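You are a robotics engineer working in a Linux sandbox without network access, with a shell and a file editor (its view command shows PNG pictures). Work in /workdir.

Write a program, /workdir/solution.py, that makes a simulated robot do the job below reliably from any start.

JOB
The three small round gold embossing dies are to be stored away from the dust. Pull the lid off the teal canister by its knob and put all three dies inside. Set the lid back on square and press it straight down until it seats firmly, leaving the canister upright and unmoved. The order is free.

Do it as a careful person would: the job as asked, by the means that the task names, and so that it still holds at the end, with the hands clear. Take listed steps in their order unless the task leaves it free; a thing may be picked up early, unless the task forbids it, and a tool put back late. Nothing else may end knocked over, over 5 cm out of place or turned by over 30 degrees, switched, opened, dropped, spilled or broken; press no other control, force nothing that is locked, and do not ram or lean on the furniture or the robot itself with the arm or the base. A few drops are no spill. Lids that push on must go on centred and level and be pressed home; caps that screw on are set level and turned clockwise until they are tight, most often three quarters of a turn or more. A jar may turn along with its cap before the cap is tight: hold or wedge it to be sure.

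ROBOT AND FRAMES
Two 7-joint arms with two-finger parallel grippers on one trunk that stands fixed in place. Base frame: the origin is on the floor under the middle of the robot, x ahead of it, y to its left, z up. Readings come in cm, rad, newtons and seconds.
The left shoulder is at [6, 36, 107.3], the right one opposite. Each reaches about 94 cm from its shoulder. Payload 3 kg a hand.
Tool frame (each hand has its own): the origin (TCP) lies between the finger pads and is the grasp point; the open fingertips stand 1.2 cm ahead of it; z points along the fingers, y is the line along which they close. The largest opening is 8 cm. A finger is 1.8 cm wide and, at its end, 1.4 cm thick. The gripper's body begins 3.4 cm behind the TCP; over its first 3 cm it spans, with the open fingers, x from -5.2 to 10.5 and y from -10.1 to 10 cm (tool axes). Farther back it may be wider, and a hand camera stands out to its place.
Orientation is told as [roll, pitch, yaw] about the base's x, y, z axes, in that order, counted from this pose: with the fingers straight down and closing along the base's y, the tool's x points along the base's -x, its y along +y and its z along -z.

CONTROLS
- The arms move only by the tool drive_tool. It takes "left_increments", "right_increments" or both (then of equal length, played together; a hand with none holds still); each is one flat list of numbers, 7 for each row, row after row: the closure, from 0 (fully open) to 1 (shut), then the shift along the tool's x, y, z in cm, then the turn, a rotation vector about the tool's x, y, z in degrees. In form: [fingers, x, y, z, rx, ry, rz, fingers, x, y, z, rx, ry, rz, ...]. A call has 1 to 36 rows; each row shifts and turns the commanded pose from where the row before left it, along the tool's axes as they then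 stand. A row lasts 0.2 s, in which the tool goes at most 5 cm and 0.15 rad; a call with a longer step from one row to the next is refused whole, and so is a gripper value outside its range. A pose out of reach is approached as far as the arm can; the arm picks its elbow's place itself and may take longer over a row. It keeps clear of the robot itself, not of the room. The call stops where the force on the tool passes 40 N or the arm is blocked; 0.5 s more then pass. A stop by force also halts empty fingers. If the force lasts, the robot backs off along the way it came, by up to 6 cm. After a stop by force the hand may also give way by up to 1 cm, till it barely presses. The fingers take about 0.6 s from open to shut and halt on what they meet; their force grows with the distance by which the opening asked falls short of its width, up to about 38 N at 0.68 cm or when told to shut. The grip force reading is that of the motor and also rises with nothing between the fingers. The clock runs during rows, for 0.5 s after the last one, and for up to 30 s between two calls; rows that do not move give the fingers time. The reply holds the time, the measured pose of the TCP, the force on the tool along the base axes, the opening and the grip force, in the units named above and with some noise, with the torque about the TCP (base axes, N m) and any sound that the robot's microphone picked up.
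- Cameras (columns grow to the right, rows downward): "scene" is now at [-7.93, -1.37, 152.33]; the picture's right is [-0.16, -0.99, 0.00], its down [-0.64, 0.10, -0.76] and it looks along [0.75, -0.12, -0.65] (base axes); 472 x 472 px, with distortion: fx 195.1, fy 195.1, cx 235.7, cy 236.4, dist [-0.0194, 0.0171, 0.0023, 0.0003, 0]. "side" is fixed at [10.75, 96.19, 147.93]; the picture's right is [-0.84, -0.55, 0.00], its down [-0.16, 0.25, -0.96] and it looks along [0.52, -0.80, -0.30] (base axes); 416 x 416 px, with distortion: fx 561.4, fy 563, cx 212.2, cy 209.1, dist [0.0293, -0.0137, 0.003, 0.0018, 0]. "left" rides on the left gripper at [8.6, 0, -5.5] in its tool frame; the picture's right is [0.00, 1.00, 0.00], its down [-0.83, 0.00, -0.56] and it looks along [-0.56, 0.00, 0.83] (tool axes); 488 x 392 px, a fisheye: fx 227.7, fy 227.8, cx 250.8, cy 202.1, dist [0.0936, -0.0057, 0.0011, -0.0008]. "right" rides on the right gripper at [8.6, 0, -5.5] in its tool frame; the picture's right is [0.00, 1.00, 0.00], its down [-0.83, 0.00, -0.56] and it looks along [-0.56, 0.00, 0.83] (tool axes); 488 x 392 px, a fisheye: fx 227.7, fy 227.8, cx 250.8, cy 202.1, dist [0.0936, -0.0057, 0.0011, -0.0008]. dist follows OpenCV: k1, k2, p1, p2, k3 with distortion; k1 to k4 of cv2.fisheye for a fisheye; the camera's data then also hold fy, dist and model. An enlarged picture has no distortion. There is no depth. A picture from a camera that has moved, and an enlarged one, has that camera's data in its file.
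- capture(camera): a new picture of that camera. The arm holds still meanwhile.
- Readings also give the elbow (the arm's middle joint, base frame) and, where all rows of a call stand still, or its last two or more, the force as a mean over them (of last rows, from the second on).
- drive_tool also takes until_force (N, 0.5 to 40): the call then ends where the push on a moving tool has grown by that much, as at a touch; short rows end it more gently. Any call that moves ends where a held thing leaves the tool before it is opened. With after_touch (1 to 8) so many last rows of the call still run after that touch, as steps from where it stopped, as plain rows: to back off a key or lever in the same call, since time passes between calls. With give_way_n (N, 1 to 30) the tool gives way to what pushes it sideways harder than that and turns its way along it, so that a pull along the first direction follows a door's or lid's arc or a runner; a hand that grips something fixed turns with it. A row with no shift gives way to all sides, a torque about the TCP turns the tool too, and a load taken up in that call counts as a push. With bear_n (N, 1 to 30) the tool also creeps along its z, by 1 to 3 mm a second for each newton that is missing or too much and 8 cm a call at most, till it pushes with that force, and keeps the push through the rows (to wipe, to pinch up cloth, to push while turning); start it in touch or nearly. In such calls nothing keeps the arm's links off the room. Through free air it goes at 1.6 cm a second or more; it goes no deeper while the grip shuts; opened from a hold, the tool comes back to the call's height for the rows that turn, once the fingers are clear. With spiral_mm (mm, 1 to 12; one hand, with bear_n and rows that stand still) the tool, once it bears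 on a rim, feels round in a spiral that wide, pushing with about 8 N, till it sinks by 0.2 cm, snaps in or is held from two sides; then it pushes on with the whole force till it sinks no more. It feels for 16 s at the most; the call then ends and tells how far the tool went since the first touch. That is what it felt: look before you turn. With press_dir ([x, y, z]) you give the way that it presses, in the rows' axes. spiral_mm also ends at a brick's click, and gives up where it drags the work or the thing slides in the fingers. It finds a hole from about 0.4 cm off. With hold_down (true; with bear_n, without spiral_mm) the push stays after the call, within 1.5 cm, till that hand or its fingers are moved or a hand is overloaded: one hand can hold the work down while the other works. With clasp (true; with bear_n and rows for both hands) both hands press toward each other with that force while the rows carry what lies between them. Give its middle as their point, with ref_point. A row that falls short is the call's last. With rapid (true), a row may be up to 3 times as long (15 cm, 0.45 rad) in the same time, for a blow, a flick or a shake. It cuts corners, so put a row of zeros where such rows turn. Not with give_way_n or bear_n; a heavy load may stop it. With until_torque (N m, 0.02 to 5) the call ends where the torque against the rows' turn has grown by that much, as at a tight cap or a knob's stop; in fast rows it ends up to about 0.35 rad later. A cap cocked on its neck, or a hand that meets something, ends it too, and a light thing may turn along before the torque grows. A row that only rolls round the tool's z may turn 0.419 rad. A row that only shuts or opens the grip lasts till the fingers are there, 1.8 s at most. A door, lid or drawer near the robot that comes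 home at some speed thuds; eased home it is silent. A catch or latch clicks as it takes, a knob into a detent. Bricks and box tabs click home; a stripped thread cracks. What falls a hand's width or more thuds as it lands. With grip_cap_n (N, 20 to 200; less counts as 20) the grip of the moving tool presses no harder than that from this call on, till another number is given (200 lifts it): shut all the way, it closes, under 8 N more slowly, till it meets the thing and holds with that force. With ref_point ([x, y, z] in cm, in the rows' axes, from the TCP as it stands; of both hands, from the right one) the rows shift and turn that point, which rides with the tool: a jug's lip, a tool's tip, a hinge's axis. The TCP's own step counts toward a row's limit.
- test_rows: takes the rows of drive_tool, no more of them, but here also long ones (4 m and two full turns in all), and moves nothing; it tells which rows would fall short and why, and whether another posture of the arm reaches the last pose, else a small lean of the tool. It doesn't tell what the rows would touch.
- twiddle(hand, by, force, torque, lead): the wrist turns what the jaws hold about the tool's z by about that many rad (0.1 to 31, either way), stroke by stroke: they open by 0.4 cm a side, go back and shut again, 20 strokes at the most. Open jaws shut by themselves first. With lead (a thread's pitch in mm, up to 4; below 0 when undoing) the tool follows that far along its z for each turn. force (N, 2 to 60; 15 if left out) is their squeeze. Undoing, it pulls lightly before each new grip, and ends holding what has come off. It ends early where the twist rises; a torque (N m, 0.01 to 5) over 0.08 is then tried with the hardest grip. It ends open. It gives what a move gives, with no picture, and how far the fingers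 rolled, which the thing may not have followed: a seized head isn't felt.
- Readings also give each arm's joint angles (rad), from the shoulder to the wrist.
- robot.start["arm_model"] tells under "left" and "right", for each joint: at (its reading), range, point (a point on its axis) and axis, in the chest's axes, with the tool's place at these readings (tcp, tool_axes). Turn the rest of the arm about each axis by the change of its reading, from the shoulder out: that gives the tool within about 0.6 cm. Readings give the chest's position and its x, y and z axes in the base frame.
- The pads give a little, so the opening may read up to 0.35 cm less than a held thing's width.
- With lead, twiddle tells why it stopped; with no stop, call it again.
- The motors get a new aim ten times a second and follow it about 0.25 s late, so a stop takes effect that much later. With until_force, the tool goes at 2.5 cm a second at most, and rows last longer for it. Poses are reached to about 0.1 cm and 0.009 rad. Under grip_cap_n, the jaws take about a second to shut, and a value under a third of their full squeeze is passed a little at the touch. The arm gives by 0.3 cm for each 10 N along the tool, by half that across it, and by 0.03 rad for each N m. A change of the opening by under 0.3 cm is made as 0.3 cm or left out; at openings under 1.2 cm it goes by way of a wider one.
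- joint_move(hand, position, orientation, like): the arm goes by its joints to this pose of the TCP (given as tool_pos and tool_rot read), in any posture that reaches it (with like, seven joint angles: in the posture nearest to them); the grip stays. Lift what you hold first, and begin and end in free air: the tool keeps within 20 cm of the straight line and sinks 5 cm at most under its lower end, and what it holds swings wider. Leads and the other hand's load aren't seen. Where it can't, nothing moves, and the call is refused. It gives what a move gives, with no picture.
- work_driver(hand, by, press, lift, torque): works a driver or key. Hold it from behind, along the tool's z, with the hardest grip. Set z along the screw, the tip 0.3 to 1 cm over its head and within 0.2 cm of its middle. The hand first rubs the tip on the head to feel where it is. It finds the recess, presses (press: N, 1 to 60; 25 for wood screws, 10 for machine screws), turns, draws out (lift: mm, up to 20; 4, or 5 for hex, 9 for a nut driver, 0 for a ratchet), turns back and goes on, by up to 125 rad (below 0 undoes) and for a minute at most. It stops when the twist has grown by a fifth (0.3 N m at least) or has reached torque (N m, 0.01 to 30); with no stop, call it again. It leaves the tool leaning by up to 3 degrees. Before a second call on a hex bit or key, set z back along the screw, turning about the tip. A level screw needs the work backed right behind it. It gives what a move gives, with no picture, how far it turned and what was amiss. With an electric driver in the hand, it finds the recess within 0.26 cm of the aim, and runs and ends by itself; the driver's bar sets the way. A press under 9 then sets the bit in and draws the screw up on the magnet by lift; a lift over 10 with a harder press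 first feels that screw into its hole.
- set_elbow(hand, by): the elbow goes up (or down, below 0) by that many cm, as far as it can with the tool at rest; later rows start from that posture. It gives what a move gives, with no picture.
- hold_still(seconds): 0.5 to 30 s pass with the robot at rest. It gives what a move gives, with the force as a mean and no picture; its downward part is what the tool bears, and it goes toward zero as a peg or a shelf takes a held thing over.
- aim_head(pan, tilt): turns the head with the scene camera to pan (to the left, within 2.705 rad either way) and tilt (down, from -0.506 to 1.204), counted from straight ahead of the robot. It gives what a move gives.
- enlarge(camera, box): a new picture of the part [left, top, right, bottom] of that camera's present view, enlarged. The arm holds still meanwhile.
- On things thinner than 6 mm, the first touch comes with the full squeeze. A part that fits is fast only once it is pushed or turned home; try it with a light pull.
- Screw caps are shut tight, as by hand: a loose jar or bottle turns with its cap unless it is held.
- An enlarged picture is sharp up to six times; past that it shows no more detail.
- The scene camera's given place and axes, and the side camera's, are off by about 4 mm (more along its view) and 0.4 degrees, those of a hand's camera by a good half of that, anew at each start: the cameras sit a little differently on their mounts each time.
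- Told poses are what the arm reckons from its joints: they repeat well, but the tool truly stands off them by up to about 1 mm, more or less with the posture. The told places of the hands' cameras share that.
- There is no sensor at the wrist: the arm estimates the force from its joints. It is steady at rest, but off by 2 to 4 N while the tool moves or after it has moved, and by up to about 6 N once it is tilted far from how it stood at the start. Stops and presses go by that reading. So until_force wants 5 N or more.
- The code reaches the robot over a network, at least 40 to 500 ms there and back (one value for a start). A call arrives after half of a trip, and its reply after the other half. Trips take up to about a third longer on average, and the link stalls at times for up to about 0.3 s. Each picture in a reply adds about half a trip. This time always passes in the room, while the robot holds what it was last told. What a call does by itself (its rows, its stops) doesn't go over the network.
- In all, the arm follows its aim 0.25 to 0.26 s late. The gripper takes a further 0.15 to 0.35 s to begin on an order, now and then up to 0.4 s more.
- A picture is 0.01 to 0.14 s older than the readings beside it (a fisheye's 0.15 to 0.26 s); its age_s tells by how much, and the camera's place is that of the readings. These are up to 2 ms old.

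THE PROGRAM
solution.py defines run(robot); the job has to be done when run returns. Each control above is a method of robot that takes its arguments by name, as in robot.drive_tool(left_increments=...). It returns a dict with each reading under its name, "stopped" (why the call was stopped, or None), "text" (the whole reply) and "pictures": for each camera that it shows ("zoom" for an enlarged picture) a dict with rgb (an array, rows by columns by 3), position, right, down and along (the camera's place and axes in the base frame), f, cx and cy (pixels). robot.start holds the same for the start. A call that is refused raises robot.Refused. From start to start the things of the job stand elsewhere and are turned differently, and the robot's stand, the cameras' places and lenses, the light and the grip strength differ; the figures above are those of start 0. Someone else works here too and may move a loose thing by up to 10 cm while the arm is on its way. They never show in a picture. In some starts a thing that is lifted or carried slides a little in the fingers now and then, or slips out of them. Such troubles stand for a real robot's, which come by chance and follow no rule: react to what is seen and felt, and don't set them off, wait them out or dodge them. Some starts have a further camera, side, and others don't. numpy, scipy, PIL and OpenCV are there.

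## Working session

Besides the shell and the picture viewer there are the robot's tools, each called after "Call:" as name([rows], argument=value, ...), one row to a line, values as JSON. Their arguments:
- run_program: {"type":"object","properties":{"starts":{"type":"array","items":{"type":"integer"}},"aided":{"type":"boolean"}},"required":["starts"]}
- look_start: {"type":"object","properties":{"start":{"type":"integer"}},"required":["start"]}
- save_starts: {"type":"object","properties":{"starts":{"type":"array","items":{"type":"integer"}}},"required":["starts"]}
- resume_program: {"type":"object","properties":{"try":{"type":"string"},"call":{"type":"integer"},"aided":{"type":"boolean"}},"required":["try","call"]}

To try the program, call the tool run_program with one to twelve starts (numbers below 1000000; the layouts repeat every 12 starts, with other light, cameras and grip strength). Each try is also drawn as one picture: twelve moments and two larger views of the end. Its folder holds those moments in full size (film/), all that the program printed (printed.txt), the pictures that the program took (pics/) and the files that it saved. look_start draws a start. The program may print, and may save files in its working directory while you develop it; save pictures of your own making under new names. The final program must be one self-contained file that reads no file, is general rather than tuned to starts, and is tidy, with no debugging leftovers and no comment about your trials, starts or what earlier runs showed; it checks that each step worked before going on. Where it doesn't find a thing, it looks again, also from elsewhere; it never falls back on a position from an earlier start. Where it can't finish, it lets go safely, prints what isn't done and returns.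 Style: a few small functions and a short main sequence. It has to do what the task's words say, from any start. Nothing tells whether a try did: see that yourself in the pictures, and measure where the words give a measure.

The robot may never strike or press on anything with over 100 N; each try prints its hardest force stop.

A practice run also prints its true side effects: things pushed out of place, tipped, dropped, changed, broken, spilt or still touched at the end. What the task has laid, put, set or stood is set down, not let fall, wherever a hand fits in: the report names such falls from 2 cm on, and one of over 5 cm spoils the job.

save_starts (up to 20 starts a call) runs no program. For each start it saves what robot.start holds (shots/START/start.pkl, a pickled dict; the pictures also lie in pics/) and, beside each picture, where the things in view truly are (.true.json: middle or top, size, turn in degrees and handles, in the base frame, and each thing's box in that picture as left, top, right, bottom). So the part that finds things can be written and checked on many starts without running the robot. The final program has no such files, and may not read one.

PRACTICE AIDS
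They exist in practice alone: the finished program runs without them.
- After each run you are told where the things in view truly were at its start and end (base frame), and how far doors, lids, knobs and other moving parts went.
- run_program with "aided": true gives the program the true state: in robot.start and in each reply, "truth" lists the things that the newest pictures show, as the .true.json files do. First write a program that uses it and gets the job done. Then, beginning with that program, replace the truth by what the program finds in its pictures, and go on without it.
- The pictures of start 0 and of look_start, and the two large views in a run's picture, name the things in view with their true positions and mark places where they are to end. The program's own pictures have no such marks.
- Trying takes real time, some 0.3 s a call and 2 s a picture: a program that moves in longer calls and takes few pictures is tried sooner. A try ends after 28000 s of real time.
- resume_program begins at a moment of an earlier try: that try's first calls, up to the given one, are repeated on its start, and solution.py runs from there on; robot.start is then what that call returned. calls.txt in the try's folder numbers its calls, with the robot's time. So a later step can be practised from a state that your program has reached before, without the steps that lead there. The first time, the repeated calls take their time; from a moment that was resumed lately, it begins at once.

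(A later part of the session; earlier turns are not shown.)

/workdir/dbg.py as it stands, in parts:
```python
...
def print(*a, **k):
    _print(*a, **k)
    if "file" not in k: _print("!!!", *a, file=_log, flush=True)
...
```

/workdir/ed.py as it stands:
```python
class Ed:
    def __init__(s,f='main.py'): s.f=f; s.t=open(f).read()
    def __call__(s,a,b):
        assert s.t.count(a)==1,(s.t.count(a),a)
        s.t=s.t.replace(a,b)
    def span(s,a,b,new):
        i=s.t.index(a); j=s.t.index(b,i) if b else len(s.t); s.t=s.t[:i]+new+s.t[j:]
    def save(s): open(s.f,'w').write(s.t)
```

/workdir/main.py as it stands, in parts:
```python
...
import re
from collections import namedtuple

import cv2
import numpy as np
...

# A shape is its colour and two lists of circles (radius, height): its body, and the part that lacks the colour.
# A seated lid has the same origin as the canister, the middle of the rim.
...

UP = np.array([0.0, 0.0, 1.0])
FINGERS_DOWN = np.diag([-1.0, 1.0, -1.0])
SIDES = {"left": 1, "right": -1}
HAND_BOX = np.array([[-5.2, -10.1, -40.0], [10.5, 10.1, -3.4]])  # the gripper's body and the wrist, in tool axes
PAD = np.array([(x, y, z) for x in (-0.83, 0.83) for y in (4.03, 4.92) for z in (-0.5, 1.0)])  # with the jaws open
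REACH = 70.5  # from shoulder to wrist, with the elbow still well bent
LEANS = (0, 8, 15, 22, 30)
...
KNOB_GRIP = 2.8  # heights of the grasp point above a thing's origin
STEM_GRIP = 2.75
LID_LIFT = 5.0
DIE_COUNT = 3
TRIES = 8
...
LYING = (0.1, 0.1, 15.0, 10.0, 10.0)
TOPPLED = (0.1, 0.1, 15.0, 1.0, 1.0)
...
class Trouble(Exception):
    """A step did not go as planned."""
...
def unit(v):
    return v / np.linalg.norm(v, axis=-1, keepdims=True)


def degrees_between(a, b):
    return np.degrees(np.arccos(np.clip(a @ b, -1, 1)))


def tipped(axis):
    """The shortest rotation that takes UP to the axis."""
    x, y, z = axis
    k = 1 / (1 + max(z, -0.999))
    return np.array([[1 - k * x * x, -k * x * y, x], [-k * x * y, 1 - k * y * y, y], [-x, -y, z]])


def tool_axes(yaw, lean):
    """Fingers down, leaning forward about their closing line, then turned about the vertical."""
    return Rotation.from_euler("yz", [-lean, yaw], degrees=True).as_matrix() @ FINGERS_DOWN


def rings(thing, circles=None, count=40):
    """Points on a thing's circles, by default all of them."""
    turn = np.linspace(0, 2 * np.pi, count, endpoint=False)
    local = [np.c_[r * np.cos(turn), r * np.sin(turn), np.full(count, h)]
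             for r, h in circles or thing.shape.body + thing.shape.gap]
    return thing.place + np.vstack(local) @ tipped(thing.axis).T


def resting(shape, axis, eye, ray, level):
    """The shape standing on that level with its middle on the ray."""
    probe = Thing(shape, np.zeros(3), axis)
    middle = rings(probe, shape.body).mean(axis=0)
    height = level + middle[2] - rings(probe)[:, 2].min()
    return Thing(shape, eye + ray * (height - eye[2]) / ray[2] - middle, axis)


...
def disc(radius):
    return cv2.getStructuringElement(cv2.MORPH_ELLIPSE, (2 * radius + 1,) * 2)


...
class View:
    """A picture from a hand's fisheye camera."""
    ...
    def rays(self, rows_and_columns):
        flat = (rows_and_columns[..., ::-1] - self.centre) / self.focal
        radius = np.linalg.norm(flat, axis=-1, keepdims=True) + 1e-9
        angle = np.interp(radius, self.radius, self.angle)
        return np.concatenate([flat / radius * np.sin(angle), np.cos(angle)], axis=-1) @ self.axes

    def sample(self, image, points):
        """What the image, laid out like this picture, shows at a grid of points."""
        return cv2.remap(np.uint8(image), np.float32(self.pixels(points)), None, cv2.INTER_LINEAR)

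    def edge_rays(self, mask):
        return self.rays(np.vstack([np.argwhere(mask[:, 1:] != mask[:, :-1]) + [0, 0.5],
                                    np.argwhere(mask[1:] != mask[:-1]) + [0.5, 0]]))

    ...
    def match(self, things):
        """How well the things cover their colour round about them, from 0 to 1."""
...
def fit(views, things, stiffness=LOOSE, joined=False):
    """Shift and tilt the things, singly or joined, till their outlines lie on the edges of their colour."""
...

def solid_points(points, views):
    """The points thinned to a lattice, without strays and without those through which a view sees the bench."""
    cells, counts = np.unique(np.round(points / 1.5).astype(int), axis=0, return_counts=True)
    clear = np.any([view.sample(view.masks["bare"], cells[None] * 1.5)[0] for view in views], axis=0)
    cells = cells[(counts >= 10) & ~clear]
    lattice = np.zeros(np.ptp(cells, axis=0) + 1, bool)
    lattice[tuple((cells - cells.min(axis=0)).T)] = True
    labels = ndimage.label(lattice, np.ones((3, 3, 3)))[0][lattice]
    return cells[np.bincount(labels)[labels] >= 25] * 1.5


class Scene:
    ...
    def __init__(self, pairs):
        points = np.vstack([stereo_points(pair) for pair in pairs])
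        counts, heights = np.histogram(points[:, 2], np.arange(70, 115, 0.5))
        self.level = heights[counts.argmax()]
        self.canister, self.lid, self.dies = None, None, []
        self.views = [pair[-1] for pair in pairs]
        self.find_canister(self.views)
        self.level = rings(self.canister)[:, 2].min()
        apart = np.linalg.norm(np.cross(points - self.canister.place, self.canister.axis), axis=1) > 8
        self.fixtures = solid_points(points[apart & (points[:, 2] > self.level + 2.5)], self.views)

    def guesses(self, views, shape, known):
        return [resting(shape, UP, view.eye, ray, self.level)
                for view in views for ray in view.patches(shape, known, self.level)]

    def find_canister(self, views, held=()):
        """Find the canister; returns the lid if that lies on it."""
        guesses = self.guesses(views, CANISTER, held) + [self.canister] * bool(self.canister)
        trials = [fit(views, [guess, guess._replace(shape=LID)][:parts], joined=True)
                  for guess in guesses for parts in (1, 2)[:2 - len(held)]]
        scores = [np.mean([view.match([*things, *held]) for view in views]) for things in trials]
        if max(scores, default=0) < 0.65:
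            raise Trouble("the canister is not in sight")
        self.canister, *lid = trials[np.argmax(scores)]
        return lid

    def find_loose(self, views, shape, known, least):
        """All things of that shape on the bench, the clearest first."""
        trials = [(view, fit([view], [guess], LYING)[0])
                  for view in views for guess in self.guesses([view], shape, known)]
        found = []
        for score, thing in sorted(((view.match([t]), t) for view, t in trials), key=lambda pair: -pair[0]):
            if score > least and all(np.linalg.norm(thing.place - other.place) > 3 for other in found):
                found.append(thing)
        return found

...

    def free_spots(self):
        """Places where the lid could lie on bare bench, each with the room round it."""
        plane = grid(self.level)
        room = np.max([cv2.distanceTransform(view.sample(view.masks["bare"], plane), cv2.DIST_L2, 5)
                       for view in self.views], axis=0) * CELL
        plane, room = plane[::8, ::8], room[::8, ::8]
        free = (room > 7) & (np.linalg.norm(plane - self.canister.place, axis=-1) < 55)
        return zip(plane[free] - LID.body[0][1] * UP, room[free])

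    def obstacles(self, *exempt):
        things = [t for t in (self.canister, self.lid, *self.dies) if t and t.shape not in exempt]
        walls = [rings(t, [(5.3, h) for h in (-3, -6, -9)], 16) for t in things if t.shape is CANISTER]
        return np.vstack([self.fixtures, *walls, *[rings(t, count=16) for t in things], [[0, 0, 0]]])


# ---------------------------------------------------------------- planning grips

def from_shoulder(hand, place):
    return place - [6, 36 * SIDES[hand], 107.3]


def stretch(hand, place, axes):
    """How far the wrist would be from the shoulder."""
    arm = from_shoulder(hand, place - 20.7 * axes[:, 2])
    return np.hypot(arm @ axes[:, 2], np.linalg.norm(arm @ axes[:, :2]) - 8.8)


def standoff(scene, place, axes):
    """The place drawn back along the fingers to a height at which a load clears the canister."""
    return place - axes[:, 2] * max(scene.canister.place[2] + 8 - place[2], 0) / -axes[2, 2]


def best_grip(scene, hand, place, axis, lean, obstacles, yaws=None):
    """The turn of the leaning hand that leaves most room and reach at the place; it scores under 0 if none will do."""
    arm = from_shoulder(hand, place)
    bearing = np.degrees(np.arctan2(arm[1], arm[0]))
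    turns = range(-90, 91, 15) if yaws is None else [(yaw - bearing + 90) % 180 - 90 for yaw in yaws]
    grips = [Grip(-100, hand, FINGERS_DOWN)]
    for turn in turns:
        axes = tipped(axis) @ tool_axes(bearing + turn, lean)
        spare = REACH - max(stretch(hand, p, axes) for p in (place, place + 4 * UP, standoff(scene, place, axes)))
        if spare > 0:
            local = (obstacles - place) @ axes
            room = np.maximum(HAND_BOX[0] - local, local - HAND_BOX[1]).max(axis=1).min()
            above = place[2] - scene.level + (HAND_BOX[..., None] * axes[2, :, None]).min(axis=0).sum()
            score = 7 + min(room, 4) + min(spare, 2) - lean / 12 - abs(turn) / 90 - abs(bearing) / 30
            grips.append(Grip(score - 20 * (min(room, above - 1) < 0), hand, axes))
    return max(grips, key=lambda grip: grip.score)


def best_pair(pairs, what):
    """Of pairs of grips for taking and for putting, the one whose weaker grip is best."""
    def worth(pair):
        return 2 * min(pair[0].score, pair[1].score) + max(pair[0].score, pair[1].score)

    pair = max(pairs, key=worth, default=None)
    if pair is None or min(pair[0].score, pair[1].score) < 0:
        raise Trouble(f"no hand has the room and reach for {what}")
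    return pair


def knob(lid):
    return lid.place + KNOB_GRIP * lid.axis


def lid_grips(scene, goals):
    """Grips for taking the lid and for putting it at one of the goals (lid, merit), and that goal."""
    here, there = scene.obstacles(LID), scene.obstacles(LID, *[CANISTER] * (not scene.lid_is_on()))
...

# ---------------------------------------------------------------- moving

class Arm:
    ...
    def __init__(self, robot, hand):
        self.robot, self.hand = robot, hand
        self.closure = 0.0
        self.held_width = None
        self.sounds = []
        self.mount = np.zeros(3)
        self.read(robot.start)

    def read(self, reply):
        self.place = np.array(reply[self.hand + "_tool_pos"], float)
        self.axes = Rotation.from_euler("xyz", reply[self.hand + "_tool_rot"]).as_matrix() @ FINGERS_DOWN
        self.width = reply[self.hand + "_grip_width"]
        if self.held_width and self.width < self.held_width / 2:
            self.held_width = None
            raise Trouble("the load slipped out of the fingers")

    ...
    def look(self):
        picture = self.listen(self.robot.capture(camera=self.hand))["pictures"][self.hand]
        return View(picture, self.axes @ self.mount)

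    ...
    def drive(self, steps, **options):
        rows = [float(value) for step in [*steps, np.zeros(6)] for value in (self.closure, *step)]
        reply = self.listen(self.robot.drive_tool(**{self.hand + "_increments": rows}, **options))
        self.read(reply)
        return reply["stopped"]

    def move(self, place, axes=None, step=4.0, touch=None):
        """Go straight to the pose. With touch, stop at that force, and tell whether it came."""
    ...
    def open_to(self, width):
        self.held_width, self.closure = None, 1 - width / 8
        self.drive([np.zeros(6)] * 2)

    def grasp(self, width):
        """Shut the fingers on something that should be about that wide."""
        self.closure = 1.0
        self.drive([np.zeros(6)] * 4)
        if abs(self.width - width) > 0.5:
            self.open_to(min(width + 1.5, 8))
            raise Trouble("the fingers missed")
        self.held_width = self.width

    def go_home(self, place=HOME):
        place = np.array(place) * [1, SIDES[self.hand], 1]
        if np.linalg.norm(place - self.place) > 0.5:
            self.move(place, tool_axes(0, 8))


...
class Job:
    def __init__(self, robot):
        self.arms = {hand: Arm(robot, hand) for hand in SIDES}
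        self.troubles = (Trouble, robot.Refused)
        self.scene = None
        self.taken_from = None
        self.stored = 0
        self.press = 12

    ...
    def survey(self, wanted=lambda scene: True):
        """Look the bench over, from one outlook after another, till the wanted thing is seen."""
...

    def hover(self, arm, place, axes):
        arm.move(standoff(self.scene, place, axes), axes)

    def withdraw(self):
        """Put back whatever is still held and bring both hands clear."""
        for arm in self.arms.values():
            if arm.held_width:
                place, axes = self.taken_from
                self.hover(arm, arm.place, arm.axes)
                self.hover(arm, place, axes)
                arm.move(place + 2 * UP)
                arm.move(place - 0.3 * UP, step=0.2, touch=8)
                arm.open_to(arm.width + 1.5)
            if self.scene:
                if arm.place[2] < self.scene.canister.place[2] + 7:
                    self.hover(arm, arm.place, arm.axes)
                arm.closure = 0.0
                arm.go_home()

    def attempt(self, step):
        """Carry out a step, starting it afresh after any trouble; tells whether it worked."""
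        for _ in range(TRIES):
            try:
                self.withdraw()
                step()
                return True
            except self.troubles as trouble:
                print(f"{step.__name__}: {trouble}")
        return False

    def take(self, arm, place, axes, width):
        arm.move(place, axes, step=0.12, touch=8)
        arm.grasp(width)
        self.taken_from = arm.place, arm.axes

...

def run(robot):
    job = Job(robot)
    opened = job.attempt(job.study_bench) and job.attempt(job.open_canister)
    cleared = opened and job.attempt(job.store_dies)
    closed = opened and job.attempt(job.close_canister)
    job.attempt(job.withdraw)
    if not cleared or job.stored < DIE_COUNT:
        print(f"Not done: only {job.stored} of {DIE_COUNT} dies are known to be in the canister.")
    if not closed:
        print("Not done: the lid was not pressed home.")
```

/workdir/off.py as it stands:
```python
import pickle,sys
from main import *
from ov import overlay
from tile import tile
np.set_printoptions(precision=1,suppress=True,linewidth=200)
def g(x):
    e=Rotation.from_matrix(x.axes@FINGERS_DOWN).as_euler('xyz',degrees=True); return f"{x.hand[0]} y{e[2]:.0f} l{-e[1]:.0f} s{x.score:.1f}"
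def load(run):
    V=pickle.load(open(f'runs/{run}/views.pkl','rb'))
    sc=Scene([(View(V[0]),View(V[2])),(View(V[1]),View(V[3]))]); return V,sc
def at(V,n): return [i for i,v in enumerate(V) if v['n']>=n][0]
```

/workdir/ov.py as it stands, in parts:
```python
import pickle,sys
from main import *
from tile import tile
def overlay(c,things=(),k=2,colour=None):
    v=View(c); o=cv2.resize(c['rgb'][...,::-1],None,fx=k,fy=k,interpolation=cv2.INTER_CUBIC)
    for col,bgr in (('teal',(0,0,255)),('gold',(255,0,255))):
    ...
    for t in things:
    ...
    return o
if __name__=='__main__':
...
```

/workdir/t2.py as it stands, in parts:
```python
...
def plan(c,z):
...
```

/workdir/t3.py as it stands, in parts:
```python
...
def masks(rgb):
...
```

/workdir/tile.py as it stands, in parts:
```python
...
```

View /workdir/runs/020_start32/hand.png

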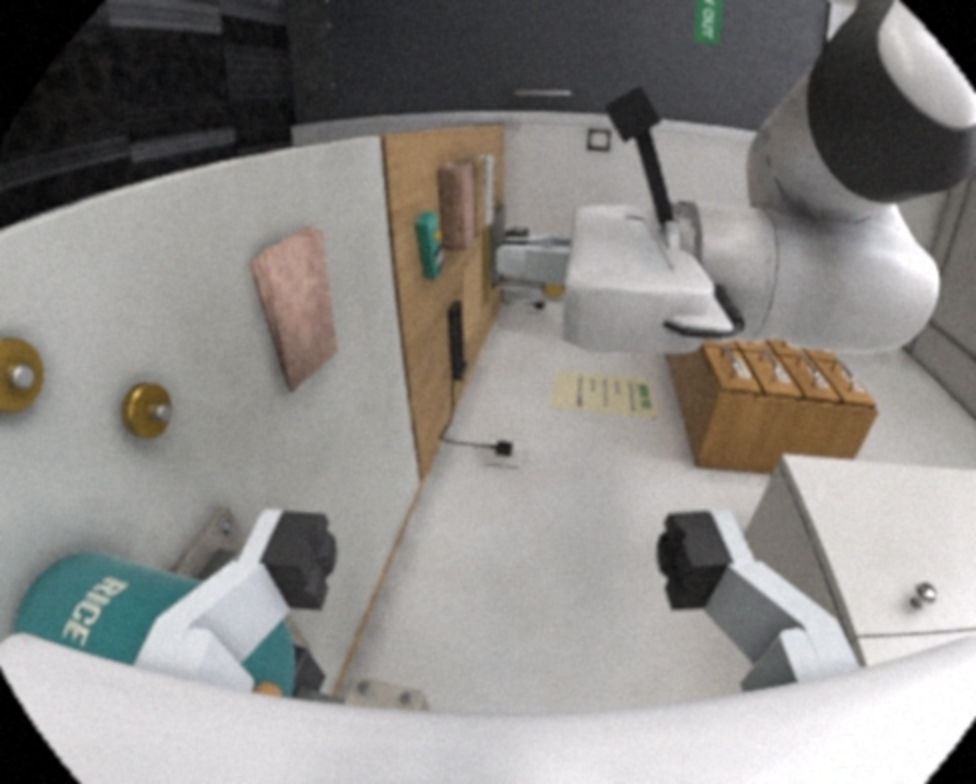

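```bash
cd /workdir && cp main.py main_v1.py && python3 - <<'E'
from ed import Ed
r=Ed()
r.span('# A shape is its colour','UP = np.array','''# A shape has a colour, two lists of circles (radius, height) for its body and for the part that lacks the colour,
# and the tilts at which it can lie toppled. A seated lid has the same origin as the canister, the middle of the rim.
Shape = namedtuple("Shape", "name colour body gap tilts")
Thing = namedtuple("Thing", "shape place axis")
Hold = namedtuple("Hold", "place axis width yaw", defaults=[None])  # where a thing can be grasped
Grip = namedtuple("Grip", "score hand axes shift")  # how a hand comes at a hold

CANISTER = Shape("canister", "teal", [(5.3, -13.5), (5.3, 0.0)], [(5.18, 0.0)], ())
LID = Shape("lid", "teal", [(5.51, -1.36), (5.51, 0.23), (5.15, 0.6)], [(1.16, 2.27), (1.16, 2.84)], (152,))
DIE = Shape("die", "gold", [(1.94, 0.0), (1.94, 1.1)], [(0.6, 1.1), (0.6, 2.6)], (90, 135))

''')
r('''HAND_BOX = np.array([[-5.2, -10.1, -40.0], [10.5, 10.1, -3.4]])  # the gripper's body and the wrist, in tool axes
''','''HAND_BOXES = np.array([[[-5.2, -10.1, -40.0], [5.2, 10.1, -4.3]],  # the gripper's body and its camera, in tool axes
                       [[0.0, -3.0, -40.0], [10.5, 3.0, -4.2]]])
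''')
r('''def resting(shape''','''def middle(thing):
    return rings(thing, thing.shape.body).mean(axis=0)


def upright(thing):
    return thing.axis[2] > 0.85


def resting(shape''')
r('''    middle = rings(probe, shape.body).mean(axis=0)
    height = level + middle[2] - rings(probe)[:, 2].min()
    return Thing(shape, eye + ray * (height - eye[2]) / ray[2] - middle, axis)
''','''    height = level + middle(probe)[2] - rings(probe)[:, 2].min()
    return Thing(shape, eye + ray * (height - eye[2]) / ray[2] - middle(probe), axis)


def in_hand(arm, thing):
    return Thing(thing.shape, (thing.place - arm.place) @ arm.axes, thing.axis @ arm.axes)


def in_base(arm, held):
    return Thing(held.shape, arm.place + arm.axes @ held.place, arm.axes @ held.axis)


def pose_for(held, goal, axes):
    """The tool pose, turned as little as may be from those axes, that brings the held thing to the goal."""
    axes = Rotation.align_vectors([goal.axis], [axes @ held.axis])[0].as_matrix() @ axes
    return goal.place - axes @ held.place, axes
''')
r('''    def edge_rays(self, mask):''','''    def shows(self, colour, points):
        return self.sample(self.masks[colour], points[None])[0] > 0

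    def edge_rays(self, mask):''')
r.span('def solid_points','    lattice = np.zeros','''def solid_points(points, views, level):
    """The points thinned to a lattice, without strays and without those behind or under which the bench shows."""
    cells, counts = np.unique(np.round(points / 1.5).astype(int), axis=0, return_counts=True)
    probes = cells * 1.5, cells * [1.5, 1.5, 0] + level * UP
    clear = np.any([view.shows("bare", probe) for view in views for probe in probes], axis=0)
    cells = cells[(counts >= 10) & ~clear]
''')
r('self.level + 2.5)], self.views)','self.level + 2.5)], self.views, self.level)')
r.span('    def guesses(self','        trials = [fit(views, [guess','''    def find_canister(self, views, held=()):
        """Find the canister; returns the lid if that lies on it."""
        guesses = [resting(CANISTER, UP, view.eye, ray, self.level)
                   for view in views for ray in view.patches(CANISTER, held, self.level)]
        guesses += [self.canister] * bool(self.canister)
''')
r.span('    def find_loose(self','    def free_spots','''    def lying(self, view, shape, ray):
        """The shape on the bench where the ray points, whichever way up it lies."""
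        def fitted(axis, stiffness):
            return fit([view], [resting(shape, axis, view.eye, ray, self.level)], stiffness)[0]

        trials = [fitted(UP, LYING)]
        knob_hidden = shape is LID and view.shows("teal", rings(trials[0], [(0.6, KNOB_GRIP)])).mean() > 0.5
        if knob_hidden or view.match(trials) < 0.75:
            trials += [fitted(-tool_axes(yaw, tilt)[:, 2], TOPPLED) for tilt in shape.tilts for yaw in range(0, 360, 45)]
        return max(trials, key=lambda trial: view.match([trial]) + 0.03 * upright(trial))

    def find_loose(self, views, shape, known, within):
        """All things of that shape on the bench, the clearest first."""
        trials = []
        for view in views:
            for ray in view.patches(shape, known, self.level):
                guess = resting(shape, UP, view.eye, ray, self.level)
                if np.linalg.norm(guess.place - self.canister.place) < within:
                    thing = self.lying(view, shape, ray)
                    bench_round_it = view.shows("bare", rings(guess, [(shape.body[0][0] + 2, 0)])).mean()
                    if view.match([thing]) > 0.5 and sum(v.match([thing]) for v in views) + bench_round_it > 1.2:
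                        trials.append((view.match([thing]), thing))
        found = []
        for _, thing in sorted(trials, key=lambda trial: -trial[0]):
            if all(np.linalg.norm(middle(thing) - middle(other)) > 3 for other in found):
                found.append(thing)
        return found

    def update(self, views):
        self.views = views
        lids = self.find_canister(views) or self.find_loose(views, LID, [self.canister], 70)
        self.lid = lids[0] if lids else None
        self.dies = self.find_loose(views, DIE, [self.canister, *lids[:1]], 45)

    def lid_is_on(self):
        return self.lid is not None and np.linalg.norm(self.lid.place - self.canister.place) < 6

    def look_at(self, view, thing):
        """The lid or die as a closer view shows it."""
        if thing is self.lid and self.lid_is_on():
            seen = self.canister, _ = fit([view], [self.canister, thing])
        elif thing.place[2] > self.level + 8:
            seen = fit([view], [thing])
        else:
            expected = unit(middle(thing) - view.eye)
            patches = sorted(view.patches(thing.shape, [], self.level), key=lambda ray: -ray @ expected)
            seen = max(([self.lying(view, thing.shape, ray)] for ray in [expected, *patches[:1]]), key=view.match)
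        if view.match(seen) < 0.65 or np.linalg.norm(middle(seen[-1]) - middle(thing)) > 4:
            raise Trouble(f"the {thing.shape.name} is not where it was")
        return seen[-1]

''')
r.span('    def obstacles(self','# ---------------------------------------------------------------- planning','''    def obstacles(self, *exempt):
        points = [rings(t, count=16) for t in (self.lid, *self.dies) if t and t.shape not in exempt]
        if CANISTER not in exempt:
            (radius, foot), _ = CANISTER.body
            points.append(rings(self.canister, [(radius, height) for height in np.linspace(foot, 0, 18)], 24))
        return np.vstack([self.fixtures, *points, [0, 0, 0]])


''')
r.span('def standoff(','# ---------------------------------------------------------------- moving','''def standoff(scene, place, axes):
    """The place drawn back along the fingers to a height at which a load clears the canister."""
    return place - axes[:, 2] * max(scene.canister.place[2] + 8 - place[2], 0) / max(-axes[2, 2], 0.5)


def room_round_hand(scene, place, axes, obstacles):
    local = (obstacles - place) @ axes
    lowest = (HAND_BOXES * axes[2]).min(axis=1).sum(axis=1).min()
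    if place[2] + lowest < scene.level + 0.6:
        return -1
    return min(np.maximum(low - local, local - high).max(axis=1).min() for low, high in HAND_BOXES)


def best_grip(scene, hand, hold, obstacles, leans=LEANS, shifts=(0,)):
    """The way of coming at the hold that leaves most room and reach; it scores under 0 if none will do."""
    arm = from_shoulder(hand, hold.place)
    bearing = np.degrees(np.arctan2(arm[1], arm[0]))
    grips = [Grip(-100, hand, FINGERS_DOWN, 0)]
    for lean, turn, back in product(leans, range(-90, 91, 15), shifts):
        axes = tipped(hold.axis) @ tool_axes(bearing + turn, lean)
        shift = back * tool_axes(bearing + turn, 0)[:, 0]
        place = hold.place + shift
        spare = REACH - max(stretch(hand, p, axes) for p in (place, place + 4 * UP, standoff(scene, place, axes)))
        if spare > 0 and (room := room_round_hand(scene, place, axes, obstacles)) > 0:
            askew = 0 if hold.yaw is None else abs((bearing + turn - hold.yaw + 90) % 180 - 90)
            awkward = lean / 12 + abs(turn) / 90 + abs(bearing) / 30 + askew / 10 + 2 * back
            grips.append(Grip(16 + min(room, 4) + min(spare, 2) - awkward, hand, axes, shift))
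    return max(grips, key=lambda grip: grip.score)


def best_plan(plans, what):
    """Of plans that begin with two grips, the one whose weaker grip is best."""
    def worth(plan):
        return 2 * min(plan[0].score, plan[1].score) + max(plan[0].score, plan[1].score)

    plans = [plan for plan in plans if min(plan[0].score, plan[1].score) > 0]
    if not plans:
        raise Trouble(f"no hand has the room and reach for {what}")
    return max(plans, key=worth)


def knob(lid):
    return Hold(lid.place + KNOB_GRIP * lid.axis, lid.axis, 2.0)


def lid_plan(scene, goals):
    """Grips for taking the lid and for putting it at one of the goals (lid, drawback), and that goal."""
    here, there = scene.obstacles(LID), scene.obstacles(LID, *[CANISTER] * (not scene.lid_is_on()))
    plans = []
    for hand, lean in product(SIDES, LEANS[:-1]):
        take = best_grip(scene, hand, knob(scene.lid), here, [lean])
        for goal, drawback in goals if take.score > 0 else []:
            put = best_grip(scene, hand, knob(goal), there, [lean])
            plans.append((take, put._replace(score=put.score - drawback), goal))
    return best_plan(plans, "the lid")


def parking_goals(scene):
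    """Where the lid may wait: with room, beside the canister and away from the dies."""
    goals = []
    for place, room in scene.free_spots():
        away = min([np.linalg.norm(die.place - place) for die in scene.dies] + [17])
        offset = abs(place - scene.canister.place)
        goals.append((Thing(LID, place, UP), max(10 - room, 0) + (17 - away) / 2 + offset[0] / 8 + offset[1] / 10))
    return sorted(goals, key=lambda goal: goal[1])[:40]


def wall_plan(scene):
    """A grip for pinching the wall of the upturned lid, and the hold."""
    lid, obstacles, plans = scene.lid, scene.obstacles(LID), []
    for hand, place in product(SIDES, rings(lid, [(5.4, -1.0)], 24)):
        out = unit(place - lid.place + lid.axis)
        hold = Hold(place, UP, 0.2, np.degrees(np.arctan2(-out[0], out[1])))
        if abs(out[2]) < 0.13:
            grip = best_grip(scene, hand, hold, obstacles, LEANS[:3])
            plans += [(grip, grip, hold)] * int(abs(grip.axes[:, 1] @ out) > 0.95)
    return best_plan(plans, "the upturned lid")[1:]


def die_hold(scene, die):
    """A die is held by its stem, or across its disc if toppled."""
    if upright(die):
        return Hold(die.place + STEM_GRIP * UP, UP, 1.2)
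    place = np.maximum(middle(die), [-np.inf, -np.inf, scene.level + 1.8])
    return Hold(place, UP, 4.0, np.degrees(np.arctan2(die.axis[1], die.axis[0])))


def die_plan(scene, dies, hands=SIDES):
    """Grips for taking one of the dies and for putting it into the canister, and that die."""
    here, there = scene.obstacles(), scene.obstacles(CANISTER)
    mouth = Hold(scene.canister.place, scene.canister.axis, 0)
    return best_plan([(best_grip(scene, hand, die_hold(scene, die), here, shifts=(0, 0.7)),
                       best_grip(scene, hand, mouth, there), die) for hand, die in product(hands, dies)], "a die")


def release_point(canister, axes, width):
    """The grasp point as deep in the canister's mouth as the hand goes."""
    lean = np.radians(degrees_between(-axes[:, 2], canister.axis))
    return canister.place - canister.axis * min((2.7 - 5.3 * np.sin(lean)) / np.cos(lean), 3.2 - 0.6 * width)


''')
r('from collections import namedtuple\n','from collections import namedtuple\nfrom itertools import product\n')
r('''        self.held_width = None
        self.sounds = []
''','''        self.held_width = None  # None with empty fingers
        self.rest = None  # the pose at which the load can be put down
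        self.sounds = []
''')
r('''        if self.held_width and self.width < self.held_width / 2:
''','''        dropped = "left the tool" in (reply.get("stopped") or "")
        if self.held_width is not None and (dropped or self.width < self.held_width / 2 - 0.2):
''')
r.span('    def grasp(self, width)','    def go_home','''    def grasp(self, place, axes, width):
        """Ease up to the pose and shut the fingers on something that should be about that wide."""
        self.move(place, axes, step=0.12, touch=8)
        self.closure = 1.0
        self.drive([np.zeros(6)] * 4)
        if not 0.7 * width - 0.3 < self.width < width + 0.6:
            self.open_to(width + 2)
            raise Trouble("the fingers missed")
        self.held_width, self.rest = self.width, (self.place, self.axes)

    def back_off(self, distance):
        self.move(self.place - distance * self.axes[:, 2])

''')
r('        self.taken_from = None\n','')
r.span('    def hover(self','    def attempt(self','''    def hover(self, arm, place, axes):
        arm.move(standoff(self.scene, place, axes), axes)

    def rise(self, arm):
        if arm.place[2] < self.scene.canister.place[2] + 7:
            self.hover(arm, arm.place, arm.axes)

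    def put_down(self, arm):
        place, axes = arm.rest
        self.rise(arm)
        self.hover(arm, place, axes)
        arm.move(place + 1.5 * UP)
        arm.move(place - 1.5 * UP, step=0.15, touch=7)
        arm.open_to(arm.width + 2.5)

    def withdraw(self):
        """Put down whatever is still held and bring both hands clear."""
        for arm in self.arms.values() if self.scene else []:
            if arm.held_width is not None:
                self.put_down(arm)
            self.rise(arm)
            arm.closure = 0.0
            arm.go_home()

''')
r.span('    def take(self','def run(robot)','''    def grasp_knob(self, arm, axes):
        """Close in on the lid, looking on the way, and grasp it; returns the lid as held."""
        scene = self.scene
        relative, hold = tipped(scene.lid.axis).T @ axes, knob(scene.lid)
        arm.closure = 0.3
        for gap in (max(10, np.linalg.norm(standoff(scene, hold.place, axes) - hold.place)), 4):
            arm.move(hold.place - gap * axes[:, 2], axes)
            scene.lid = scene.look_at(arm.look(), scene.lid)
            if scene.lid.axis @ hold.axis < 0.8:
                raise Trouble("the lid lies another way up")
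            axes, hold = tipped(scene.lid.axis) @ relative, knob(scene.lid)
        arm.grasp(hold.place, axes, hold.width)
        held = in_hand(arm, scene.lid)
        return held._replace(place=held.place * [1, 0, 1])

    def take_lid(self, grip):
        """Raise the lid clear of what it lies on; returns the arm and the lid as held."""
        arm = self.arms[grip.hand]
        held = self.grasp_knob(arm, grip.axes)
        start = arm.place
        arm.move(start + 1.8 * self.scene.lid.axis, step=0.6)
        arm.move(start + LID_LIFT * UP)
        return arm, held

    def open_canister(self):
        scene = self.scene
        if not self.survey():
            raise Trouble("the canister is not in sight")
        if scene.lid_is_on():
            take, put, goal = lid_plan(scene, parking_goals(scene))
            arm, held = self.take_lid(take)
            canister, lid = fit([arm.look()], [scene.canister, in_base(arm, held)])
            if canister.place[2] > scene.canister.place[2] + 2:
                raise Trouble("the lid did not come off")
            arm.rest = pose_for(in_hand(arm, lid), goal, put.axes)
            self.put_down(arm)

    def store_dies(self):
        """Store one die after another till none is left on the bench."""
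        while self.survey(lambda scene: scene.dies or self.stored >= DIE_COUNT) and self.scene.dies:
            self.drop_in(*self.take_die())
            self.withdraw()

    def take_die(self):
        """Pick up the handiest die; returns the arm and the tool's axes for the canister's mouth."""
        scene = self.scene
        take, _, die = die_plan(scene, scene.dies)
        arm = self.arms[take.hand]
        self.hover(arm, die_hold(scene, die).place, take.axes)
        take, put, die = die_plan(scene, [scene.look_at(arm.look(), die)], [take.hand])
        hold = die_hold(scene, die)
        arm.closure = 1 - (hold.width + 2) / 8
        self.hover(arm, hold.place + take.shift, take.axes)
        arm.move(hold.place + take.shift - 3.5 * take.axes[:, 2])
        closer = die_hold(scene, scene.look_at(arm.look(), die))
        if np.linalg.norm(closer.place - hold.place) > 1.5 or closer.width != hold.width:
            raise Trouble("the die has moved")
        arm.grasp(closer.place + take.shift, take.axes, hold.width)
        self.rise(arm)
        return arm, put.axes

    def drop_in(self, arm, axes):
        """Lower the held die into the canister as far as the hand goes and let go of it."""
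        for _ in range(TRIES):
            self.hover(arm, release_point(self.scene.canister, axes, arm.width), axes)
            if self.canister_stays(arm):
                place = release_point(self.scene.canister, axes, arm.width)
                arm.move(place - 1.5 * axes[:, 2], step=2)
                arm.move(place, step=0.4, touch=8)
                if self.canister_stays(arm):
                    arm.open_to(arm.width + 1.3)
                    self.stored += 1
                    return
                self.rise(arm)
        raise Trouble("the canister does not stay put")

    def other(self, arm):
        return next(other for other in self.arms.values() if other is not arm)

    def canister_stays(self, arm):
        """Look at the open canister again; tells whether it is where it was."""
        view, before = arm.look(), self.scene.canister
        self.scene.canister, = fit([view], [before])
        if view.match([self.scene.canister]) < 0.7:
            self.scene.find_canister([self.other(arm).look()])
        return np.linalg.norm((self.scene.canister.place - before.place)[:2]) < 1

    def pinch_lid(self):
        """Lift the upturned lid by its wall; returns the arm and the lid as held."""
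        scene = self.scene
        grip, hold = wall_plan(scene)
        arm = self.arms[grip.hand]
        self.hover(arm, hold.place, grip.axes)
        scene.lid = scene.look_at(arm.look(), scene.lid)
        grip, hold = wall_plan(scene, [grip.hand])
        arm.closure = 0.6
        self.hover(arm, hold.place, grip.axes)
        arm.move(hold.place - 3 * grip.axes[:, 2])
        arm.grasp(hold.place, grip.axes, hold.width)
        held = in_hand(arm, scene.lid)
        self.rise(arm)
        return arm, held

    def turn_lid_over(self):
        """Hand the upturned lid to the other arm, which takes the knob and lays it down where both arms reach it."""
        scene = self.scene
        giver, held = self.pinch_lid()
        taker = self.other(giver)
        put, _, goal = best_plan([(*[best_grip(scene, arm.hand, knob(goal), scene.obstacles(LID), [0])
                                     for arm in (taker, giver)], goal) for goal, _ in parking_goals(scene)], "the lid")
        giver.go_home()
        scene.lid = Thing(LID, scene.canister.place * [1, 0, 1] + [-15, 0, 15], np.array([0, SIDES[taker.hand], 0]))
        giver.move(*pose_for(held, scene.lid, giver.axes))
        held = self.grasp_knob(taker, tipped(scene.lid.axis) @ FINGERS_DOWN)
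        taker.rest = pose_for(held, goal, put.axes)
        giver.open_to(3)
        giver.back_off(10)
        giver.go_home()
        self.withdraw()

    def align_lid(self, arm, held):
        """Bring the held lid square and right above the rim; returns it as held."""
        scene = self.scene
        for _ in range(TRIES):
            arm.move(*pose_for(held, scene.canister._replace(place=scene.canister.place + LID_LIFT * UP), arm.axes))
            view = arm.look()
            canister, lid = fit([view], [scene.canister, in_base(arm, held)])
            held = in_hand(arm, lid)
            if view.match([canister, lid]) < 0.8:
                scene.find_canister([self.other(arm).look()], [lid])
                continue
            scene.canister = canister
            if np.linalg.norm((lid.place - canister.place)[:2]) < 0.5 and degrees_between(lid.axis, canister.axis) < 3:
                return held
        raise Trouble("the lid cannot be lined up with the canister")

    def press_lid(self, arm, held):
        """Press the lid down along the canister's axis, let go, and make sure that it has snapped in."""
        scene = self.scene
        seat, axes = pose_for(held, scene.canister, arm.axes)
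        arm.move(seat + 2.2 * scene.canister.axis, axes, step=1)
        arm.sounds.clear()
        arm.move(seat - 2.2 * scene.canister.axis, axes, step=0.12, touch=self.press)
        self.press = min(self.press + 6, 30)
        arm.open_to(4.5)
        arm.back_off(8)
        scene.lid = scene.canister._replace(shape=LID)
        lid = scene.look_at(arm.look(), scene.lid)
        if arm.sounds[-1:] != ["snap"] or degrees_between(lid.axis, scene.canister.axis) > 6:
            raise Trouble("the lid did not seat")

    def close_canister(self):
        scene = self.scene
        if not self.survey(lambda scene: scene.lid):
            raise Trouble("the lid is not in sight")
        if scene.lid.axis[2] < 0:
            self.turn_lid_over()
            raise Trouble("the lid lay upside down and was turned over")
        take, put, _ = lid_plan(scene, [(scene.canister._replace(shape=LID), 0)])
        arm, held = self.take_lid(take)
        if not scene.lid_is_on():
            self.rise(arm)
            self.hover(arm, knob(scene.canister).place, put.axes)
        self.press_lid(arm, self.align_lid(arm, held))


''')
r('def wall_plan(scene):','def wall_plan(scene, hands=SIDES):')
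r('product(SIDES, rings(lid, [(5.4','product(hands, rings(lid, [(5.4')
r.save()
E
cat > t15.py <<'E'
from off import *
import glob,time
for d in sorted(glob.glob('runs/01[569]_*')):
    run=d[5:]; t0=time.time(); V,sc=load(run); sc.update([View(V[4]),View(V[5])]); c=sc.canister.place; t1=time.time()
    a,b,goal=lid_plan(sc,parking_goals(sc)); out=[run[-2:],len(sc.fixtures),'LID',g(a),'>',g(b),(goal.place-c)[:2].round()]; t2=time.time()
    sc.lid=goal
    for d in sc.dies:
        try: a,b,_=die_plan(sc,[d]); out+=['|',(d.place-c)[:2].round(),'' if upright(d) else 'TOPPLED',g(a),'>',g(b)[1:-5],'SHIFT' if np.any(a.shift) else '']
        except Trouble: out+=['| x',d.place]
    print(*out,f"{t1-t0:.1f} {t2-t1:.1f} {time.time()-t2:.1f}s")
E
python3 t15.py | sed 's/  */ /g'
```

```text
24 752 LID r y26 l21 s19.2 > r y9 l15 s17.0 [ 1. -22.] | [-6. 18.] l y-31 l-0 s21.3 > y-28 l28 | [-13. -5.] r y25 l8 s20.5 > y25 l21 | [ 6. 22.] l y-26 l22 s18.5 > y-28 l28 3.1 0.2 0.1s
25 870 LID r y24 l7 s21.2 > r y5 l-0 s18.9 [ 3. -23.] | [-5. 16.] l y-54 l-0 s20.9 > y-19 l15 | [-13. -11.] r y20 l-0 s21.3 > y24 l7 | [-16. 11.] r y54 l-0 s20.4 > y24 l7 3.4 0.5 0.2s
27 949 LID r y30 l14 s18.7 > r y11 l8 s17.7 [ 2. -25.] | [-3. 14.] l y-60 l-0 s20.5 > y-25 l15 | [-14. -19.] r y20 l-0 s21.3 > y31 l21 | [-14. 7.] l y-25 l-0 s21.2 > y-25 l15 4.0 0.4 0.2s
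28 849 LID r y19 l7 s21.4 > r y2 l-0 s19.1 [ 2. -22.] | [-16. -9.] r y16 l-0 s21.5 > y19 l7 | [-11. 5.] r y-19 l8 s19.0 > y19 l7 | [-2. 21.] r y18 l15 s19.5 > y19 l7 3.5 0.4 0.2s
29 769 LID r y19 l7 s21.4 > r y2 l-0 s19.2 [ 2. -22.] | [-6. 24.] l y-21 l-0 s21.3 > y-21 l37 | [-15. 16.] r y35 l-0 s20.8 > y19 l7 | [-15. -2.] r y7 l-0 s21.1 > y19 l7 3.5 0.5 0.2s
30 783 LID r y25 l21 s19.0 > r y7 l15 s17.2 [ 3. -24.] | [-6. 24.] l y-11 l-0 s21.6 > y-28 l28 | [-16. -7.] r y25 l-0 s21.2 > y25 l21 | [-8. 15.] l y-34 l-0 s21.2 > y-28 l28 3.6 0.3 0.2s
31 1053 LID r y31 l6 s20.4 > r y12 l-0 s17.1 [ 3. -25.] | [-10. -19.] r y-10 l-0 s21.0 > y31 l6 | [-14. 2.] l y-15 l8 s20.2 > y-12 l7 | [-4. 13.] l y-63 l8 s19.4 > y-12 l7 3.4 0.5 0.2s
32 986 LID r y15 l7 s21.5 > r y12 l-0 s18.8 [ 2. -23.] | [-19. -7.] r y13 l-0 s21.6 > y15 l7 | [-14. 6.] r y-6 l-0 s20.9 > y15 l7 | [-7. 13.] r y-48 l-0 s20.1 > y15 l7 4.9 0.4 0.2s
33 772 LID r y26 l21 s19.1 > r y10 l15 s17.2 [ 1. -20.] | [-4. 23.] l y-12 l-0 s21.2 > y-28 l29 | [-16. 15.] l y-21 l-0 s21.3 > y-28 l29 | [-10. -7.] r y23 l8 s19.7 > y26 l21 3.7 0.2 0.1s
34 1088 LID r y31 l6 s20.7 > r y27 l-0 s18.5 [ 3. -25.] | [-10. 5.] l y-27 l8 s18.4 > y-12 l7 | [-17. -15.] r y26 l-0 s21.1 > y31 l6 | [-4. 14.] l y-47 l8 s19.9 > y-12 l7 3.8 0.7 0.3s
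35 644 LID r y22 l14 s19.2 > r y4 l8 s18.5 [ 3. -23.] | [-19. 16.] r y38 l-0 s20.7 > y22 l21 | [-11. -6.] r y20 l8 s19.6 > y22 l21 | [-6. 25.] l y-15 l-0 s21.5 > y-32 l36 3.6 0.3 0.2s
38 853 LID r y20 l7 s21.3 > r y3 l-0 s19.1 [ 1. -20.] | [ 3. 14.] l y-71 l8 s18.8 > y-22 l21 | [-14. 11.] r y-11 l-0 s20.4 > y20 l7 | [-11. -7.] r y32 l8 s20.2 > y20 l7 3.3 0.4 0.2s
36 685 LID r y26 l21 s18.6 > r y10 l15 s17.1 [ 0. -20.] | [-6. 18.] l y-31 l-0 s21.3 > y-28 l28 | [-13. -4.] r y26 l8 s20.5 > y26 l28 | [ 6. 23.] l y-26 l22 s18.6 > y-28 l28 3.8 0.3 0.1s
44 915 LID r y16 l8 s21.5 > r y13 l-0 s16.3 [ 2. -21.] | [-19. -7.] r y13 l-0 s21.6 > y15 l8 | [-14. 6.] r y-6 l-0 s20.9 > y15 l8 | [-7. 13.] r y-48 l-0 s20.1 > y15 l8 | [-10. -38.] TOPPLED r y28 l-0 s19.1 > y15 l8 | [-10. -25.] TOPPLED r y9 l-0 s19.5 > y15 l8 5.2 0.3 0.3s
46 1130 LID r y32 l6 s20.4 > r y12 l-0 s18.3 [ 3. -25.] | [-17. -16.] r y26 l-0 s21.1 > y31 l6 | [-4. 14.] l y-62 l8 s19.9 > y-12 l7 | [-10. 4.] l y-27 l8 s18.2 > y-12 l7 3.5 0.6 0.3s
47 681 LID r y22 l15 s19.2 > r y7 l8 s17.9 [ 1. -19.] | [-6. 25.] l y-15 l-0 s21.5 > y-32 l36 | [-11. -6.] r y20 l8 s20.1 > y22 l22 | [-19. 15.] r y38 l-0 s20.7 > y22 l22 4.0 0.2 0.2s
```

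```bash
cd /workdir && cat > t16.py <<'E'
from off import *
import glob
def norm(rgb):
    image = cv2.GaussianBlur(rgb.astype(np.float32), (0, 0), 0.7); light = image.sum(axis=2)
    low, high = np.percentile(light, [65, 95]); return image/np.median(image[(light >= low) & (light <= high)], axis=0)
R={'up':[],'top':[],'false':[]}; crops=[]
for d in sorted(glob.glob('runs/01[569]_*')):
    V=pickle.load(open(d+'/views.pkl','rb')); seen=set()
    for i,v in enumerate(V):
        if 'look_from' not in v['where']: continue
        T=[t for w in V[max(i-1,0):i+2] for t in w['truth'] if t['name']=='embossing die']
        view=View(v); im=norm(v['rgb']); n,lab=cv2.connectedComponents(cv2.dilate(np.uint8(view.masks['gold']),disc(1)))
        for l in range(1,n):
            m=(lab==l)&view.masks['gold']; sp=np.argwhere(m); ray=unit(view.rays(sp).mean(0)); p=view.eye+ray*(91-view.eye[2])/ray[2]
            area=len(sp)*((view.eye[2]-90)/ray[2]/view.focal[0])**2/1.94**2
            if not(ray[2]<-.35 and .5<area<40 and 45<p[0]<92 and -65<p[1]<48): continue
            key=(d,v['position'][1]>0,*np.round(p[:2]/3))
            if key in seen: continue
            seen.add(key)
            t=min(T,key=lambda t:np.linalg.norm(np.array(t['centre'])-p),default=None)
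            k='false' if t is None or np.linalg.norm(np.array(t['centre'])-p)>4.5 else 'up' if t['tilt']<20 else 'top'
            px=im[m]; R[k].append((d[-2:],p[:2].round(),round(area,1),np.percentile(px[:,1]/px[:,2],[50,85]).round(2),np.median(px,0).round(2)))
for k in R:
    a=np.array([r[3] for r in R[k]]); print(k,len(a),a.min(0),np.median(a,0),a.max(0))
np.set_printoptions(precision=2)
for r in sorted(R['up'],key=lambda r:r[3][1])[:5]: print('up',*r)
for r in sorted(R['top'],key=lambda r:r[3][1])[:6]: print('top',*r)
for r in sorted(R['false'],key=lambda r:-r[3][1])[:16]: print('false',*r)
E
python3 t16.py
```

```text
up 141 [1.4 1.6] [1.8 2.2] [2.  2.5]
top 5 [1.5 1.7] [1.6 1.8] [1.9 2.4]
false 128 [1.3 1.4] [1.5 1.5] [1.8 2. ]
up 32 [ 58. -21.] 0.7 [1.38 1.64] [0.59 0.54 0.39]
up 36 [87. 20.] 2.8 [1.54 1.75] [0.66 0.57 0.37]
up 24 [87. 20.] 2.8 [1.56 1.78] [0.64 0.56 0.38]
up 36 [74.  1.] 1.6 [1.54 1.84] [0.75 0.65 0.48]
up 44 [ 62. -28.] 3.5 [1.59 1.85] [0.68 0.59 0.38]
top 44 [ 69. -26.] 2.8 [1.49 1.73] [0.68 0.6  0.4 ]
top 44 [ 69. -25.] 2.9 [1.49 1.75] [0.66 0.59 0.39]
top 36 [74.  2.] 1.6 [1.58 1.81] [0.8  0.69 0.47]
top 47 [71. -1.] 2.2 [1.67 1.94] [0.75 0.67 0.43]
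top 44 [ 69. -24.] 2.7 [1.94 2.36] [0.62 0.52 0.27]
false 25 [81.  3.] 4.7 [1.77 2.02] [0.22 0.2  0.12]
false 28 [87. -4.] 3.8 [1.63 1.87] [0.19 0.17 0.1 ]
false 38 [80. -4.] 1.0 [1.62 1.76] [0.13 0.12 0.08]
false 29 [87. -4.] 1.6 [1.6  1.71] [0.2  0.18 0.11]
false 31 [ 81. -10.] 1.0 [1.62 1.7 ] [0.15 0.12 0.08]
false 34 [47. 13.] 1.3 [1.39 1.69] [0.43 0.35 0.28]
false 44 [49.  3.] 7.4 [1.54 1.67] [0.72 0.54 0.35]
false 44 [52. -5.] 3.5 [1.54 1.66] [0.62 0.47 0.31]
false 44 [52. -0.] 3.2 [1.53 1.66] [0.62 0.48 0.3 ]
false 46 [47. 13.] 0.8 [1.44 1.64] [0.43 0.33 0.24]
false 47 [55.  5.] 4.9 [1.54 1.64] [0.65 0.49 0.32]
false 44 [49. 10.] 10.1 [1.53 1.62] [0.72 0.55 0.36]
false 46 [46. 12.] 1.1 [1.44 1.62] [0.38 0.29 0.19]
false 46 [47. 14.] 0.8 [1.43 1.62] [0.46 0.36 0.24]
false 33 [55.  6.] 4.1 [1.54 1.61] [0.66 0.5  0.32]
false 34 [47. 14.] 0.7 [1.42 1.61] [0.46 0.36 0.25]
```

```bash
cd /workdir && sed -i 's|np.percentile(px\[:,1\]/px\[:,2\],\[50,85\])|np.percentile((px[:,1]-px[:,2])/(px[:,0]-px[:,2]),[10,50])|; s/\[:5\]/[:3]/; s/\[:6\]/[:2]/; s/\[:16\]/[:14]/; s/^R={/np.set_printoptions(precision=2)\nR={/' t16.py && python3 t16.py
```

```text
up 141 [0.59 0.65] [0.66 0.69] [0.74 0.84]
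top 5 [0.67 0.69] [0.67 0.7 ] [0.68 0.71]
false 128 [0.27 0.46] [0.5  0.53] [0.8  0.86]
up 27 [ 68. -14.] 3.7 [0.59 0.65] [0.55 0.46 0.27]
up 29 [64.  6.] 3.4 [0.6  0.65] [0.6  0.49 0.3 ]
up 25 [55.  3.] 4.2 [0.63 0.66] [0.6  0.49 0.26]
top 44 [ 69. -26.] 2.8 [0.67 0.69] [0.68 0.6  0.4 ]
top 36 [74.  2.] 1.6 [0.68 0.7 ] [0.8  0.69 0.47]
false 38 [80. -4.] 1.0 [0.8  0.86] [0.13 0.12 0.08]
false 25 [81.  3.] 4.7 [0.74 0.78] [0.22 0.2  0.12]
false 29 [87. -4.] 1.6 [0.73 0.77] [0.2  0.18 0.11]
false 28 [87. -4.] 3.8 [0.67 0.75] [0.19 0.17 0.1 ]
false 31 [ 81. -10.] 1.0 [0.62 0.69] [0.15 0.12 0.08]
false 24 [ 56. -29.] 0.6 [0.53 0.58] [0.49 0.39 0.27]
false 38 [ 87. -39.] 0.6 [0.54 0.58] [0.64 0.53 0.38]
false 25 [ 88. -37.] 0.5 [0.52 0.57] [0.54 0.44 0.31]
false 25 [ 88. -32.] 0.7 [0.52 0.57] [0.61 0.49 0.34]
false 44 [ 65. -55.] 2.7 [0.53 0.57] [0.51 0.41 0.28]
false 44 [ 66. -48.] 2.1 [0.54 0.57] [0.55 0.45 0.31]
false 44 [ 66. -61.] 2.3 [0.54 0.57] [0.48 0.39 0.26]
false 44 [ 66. -42.] 2.1 [0.54 0.57] [0.59 0.47 0.32]
false 44 [ 66. -40.] 0.9 [0.55 0.57] [0.55 0.44 0.3 ]
```

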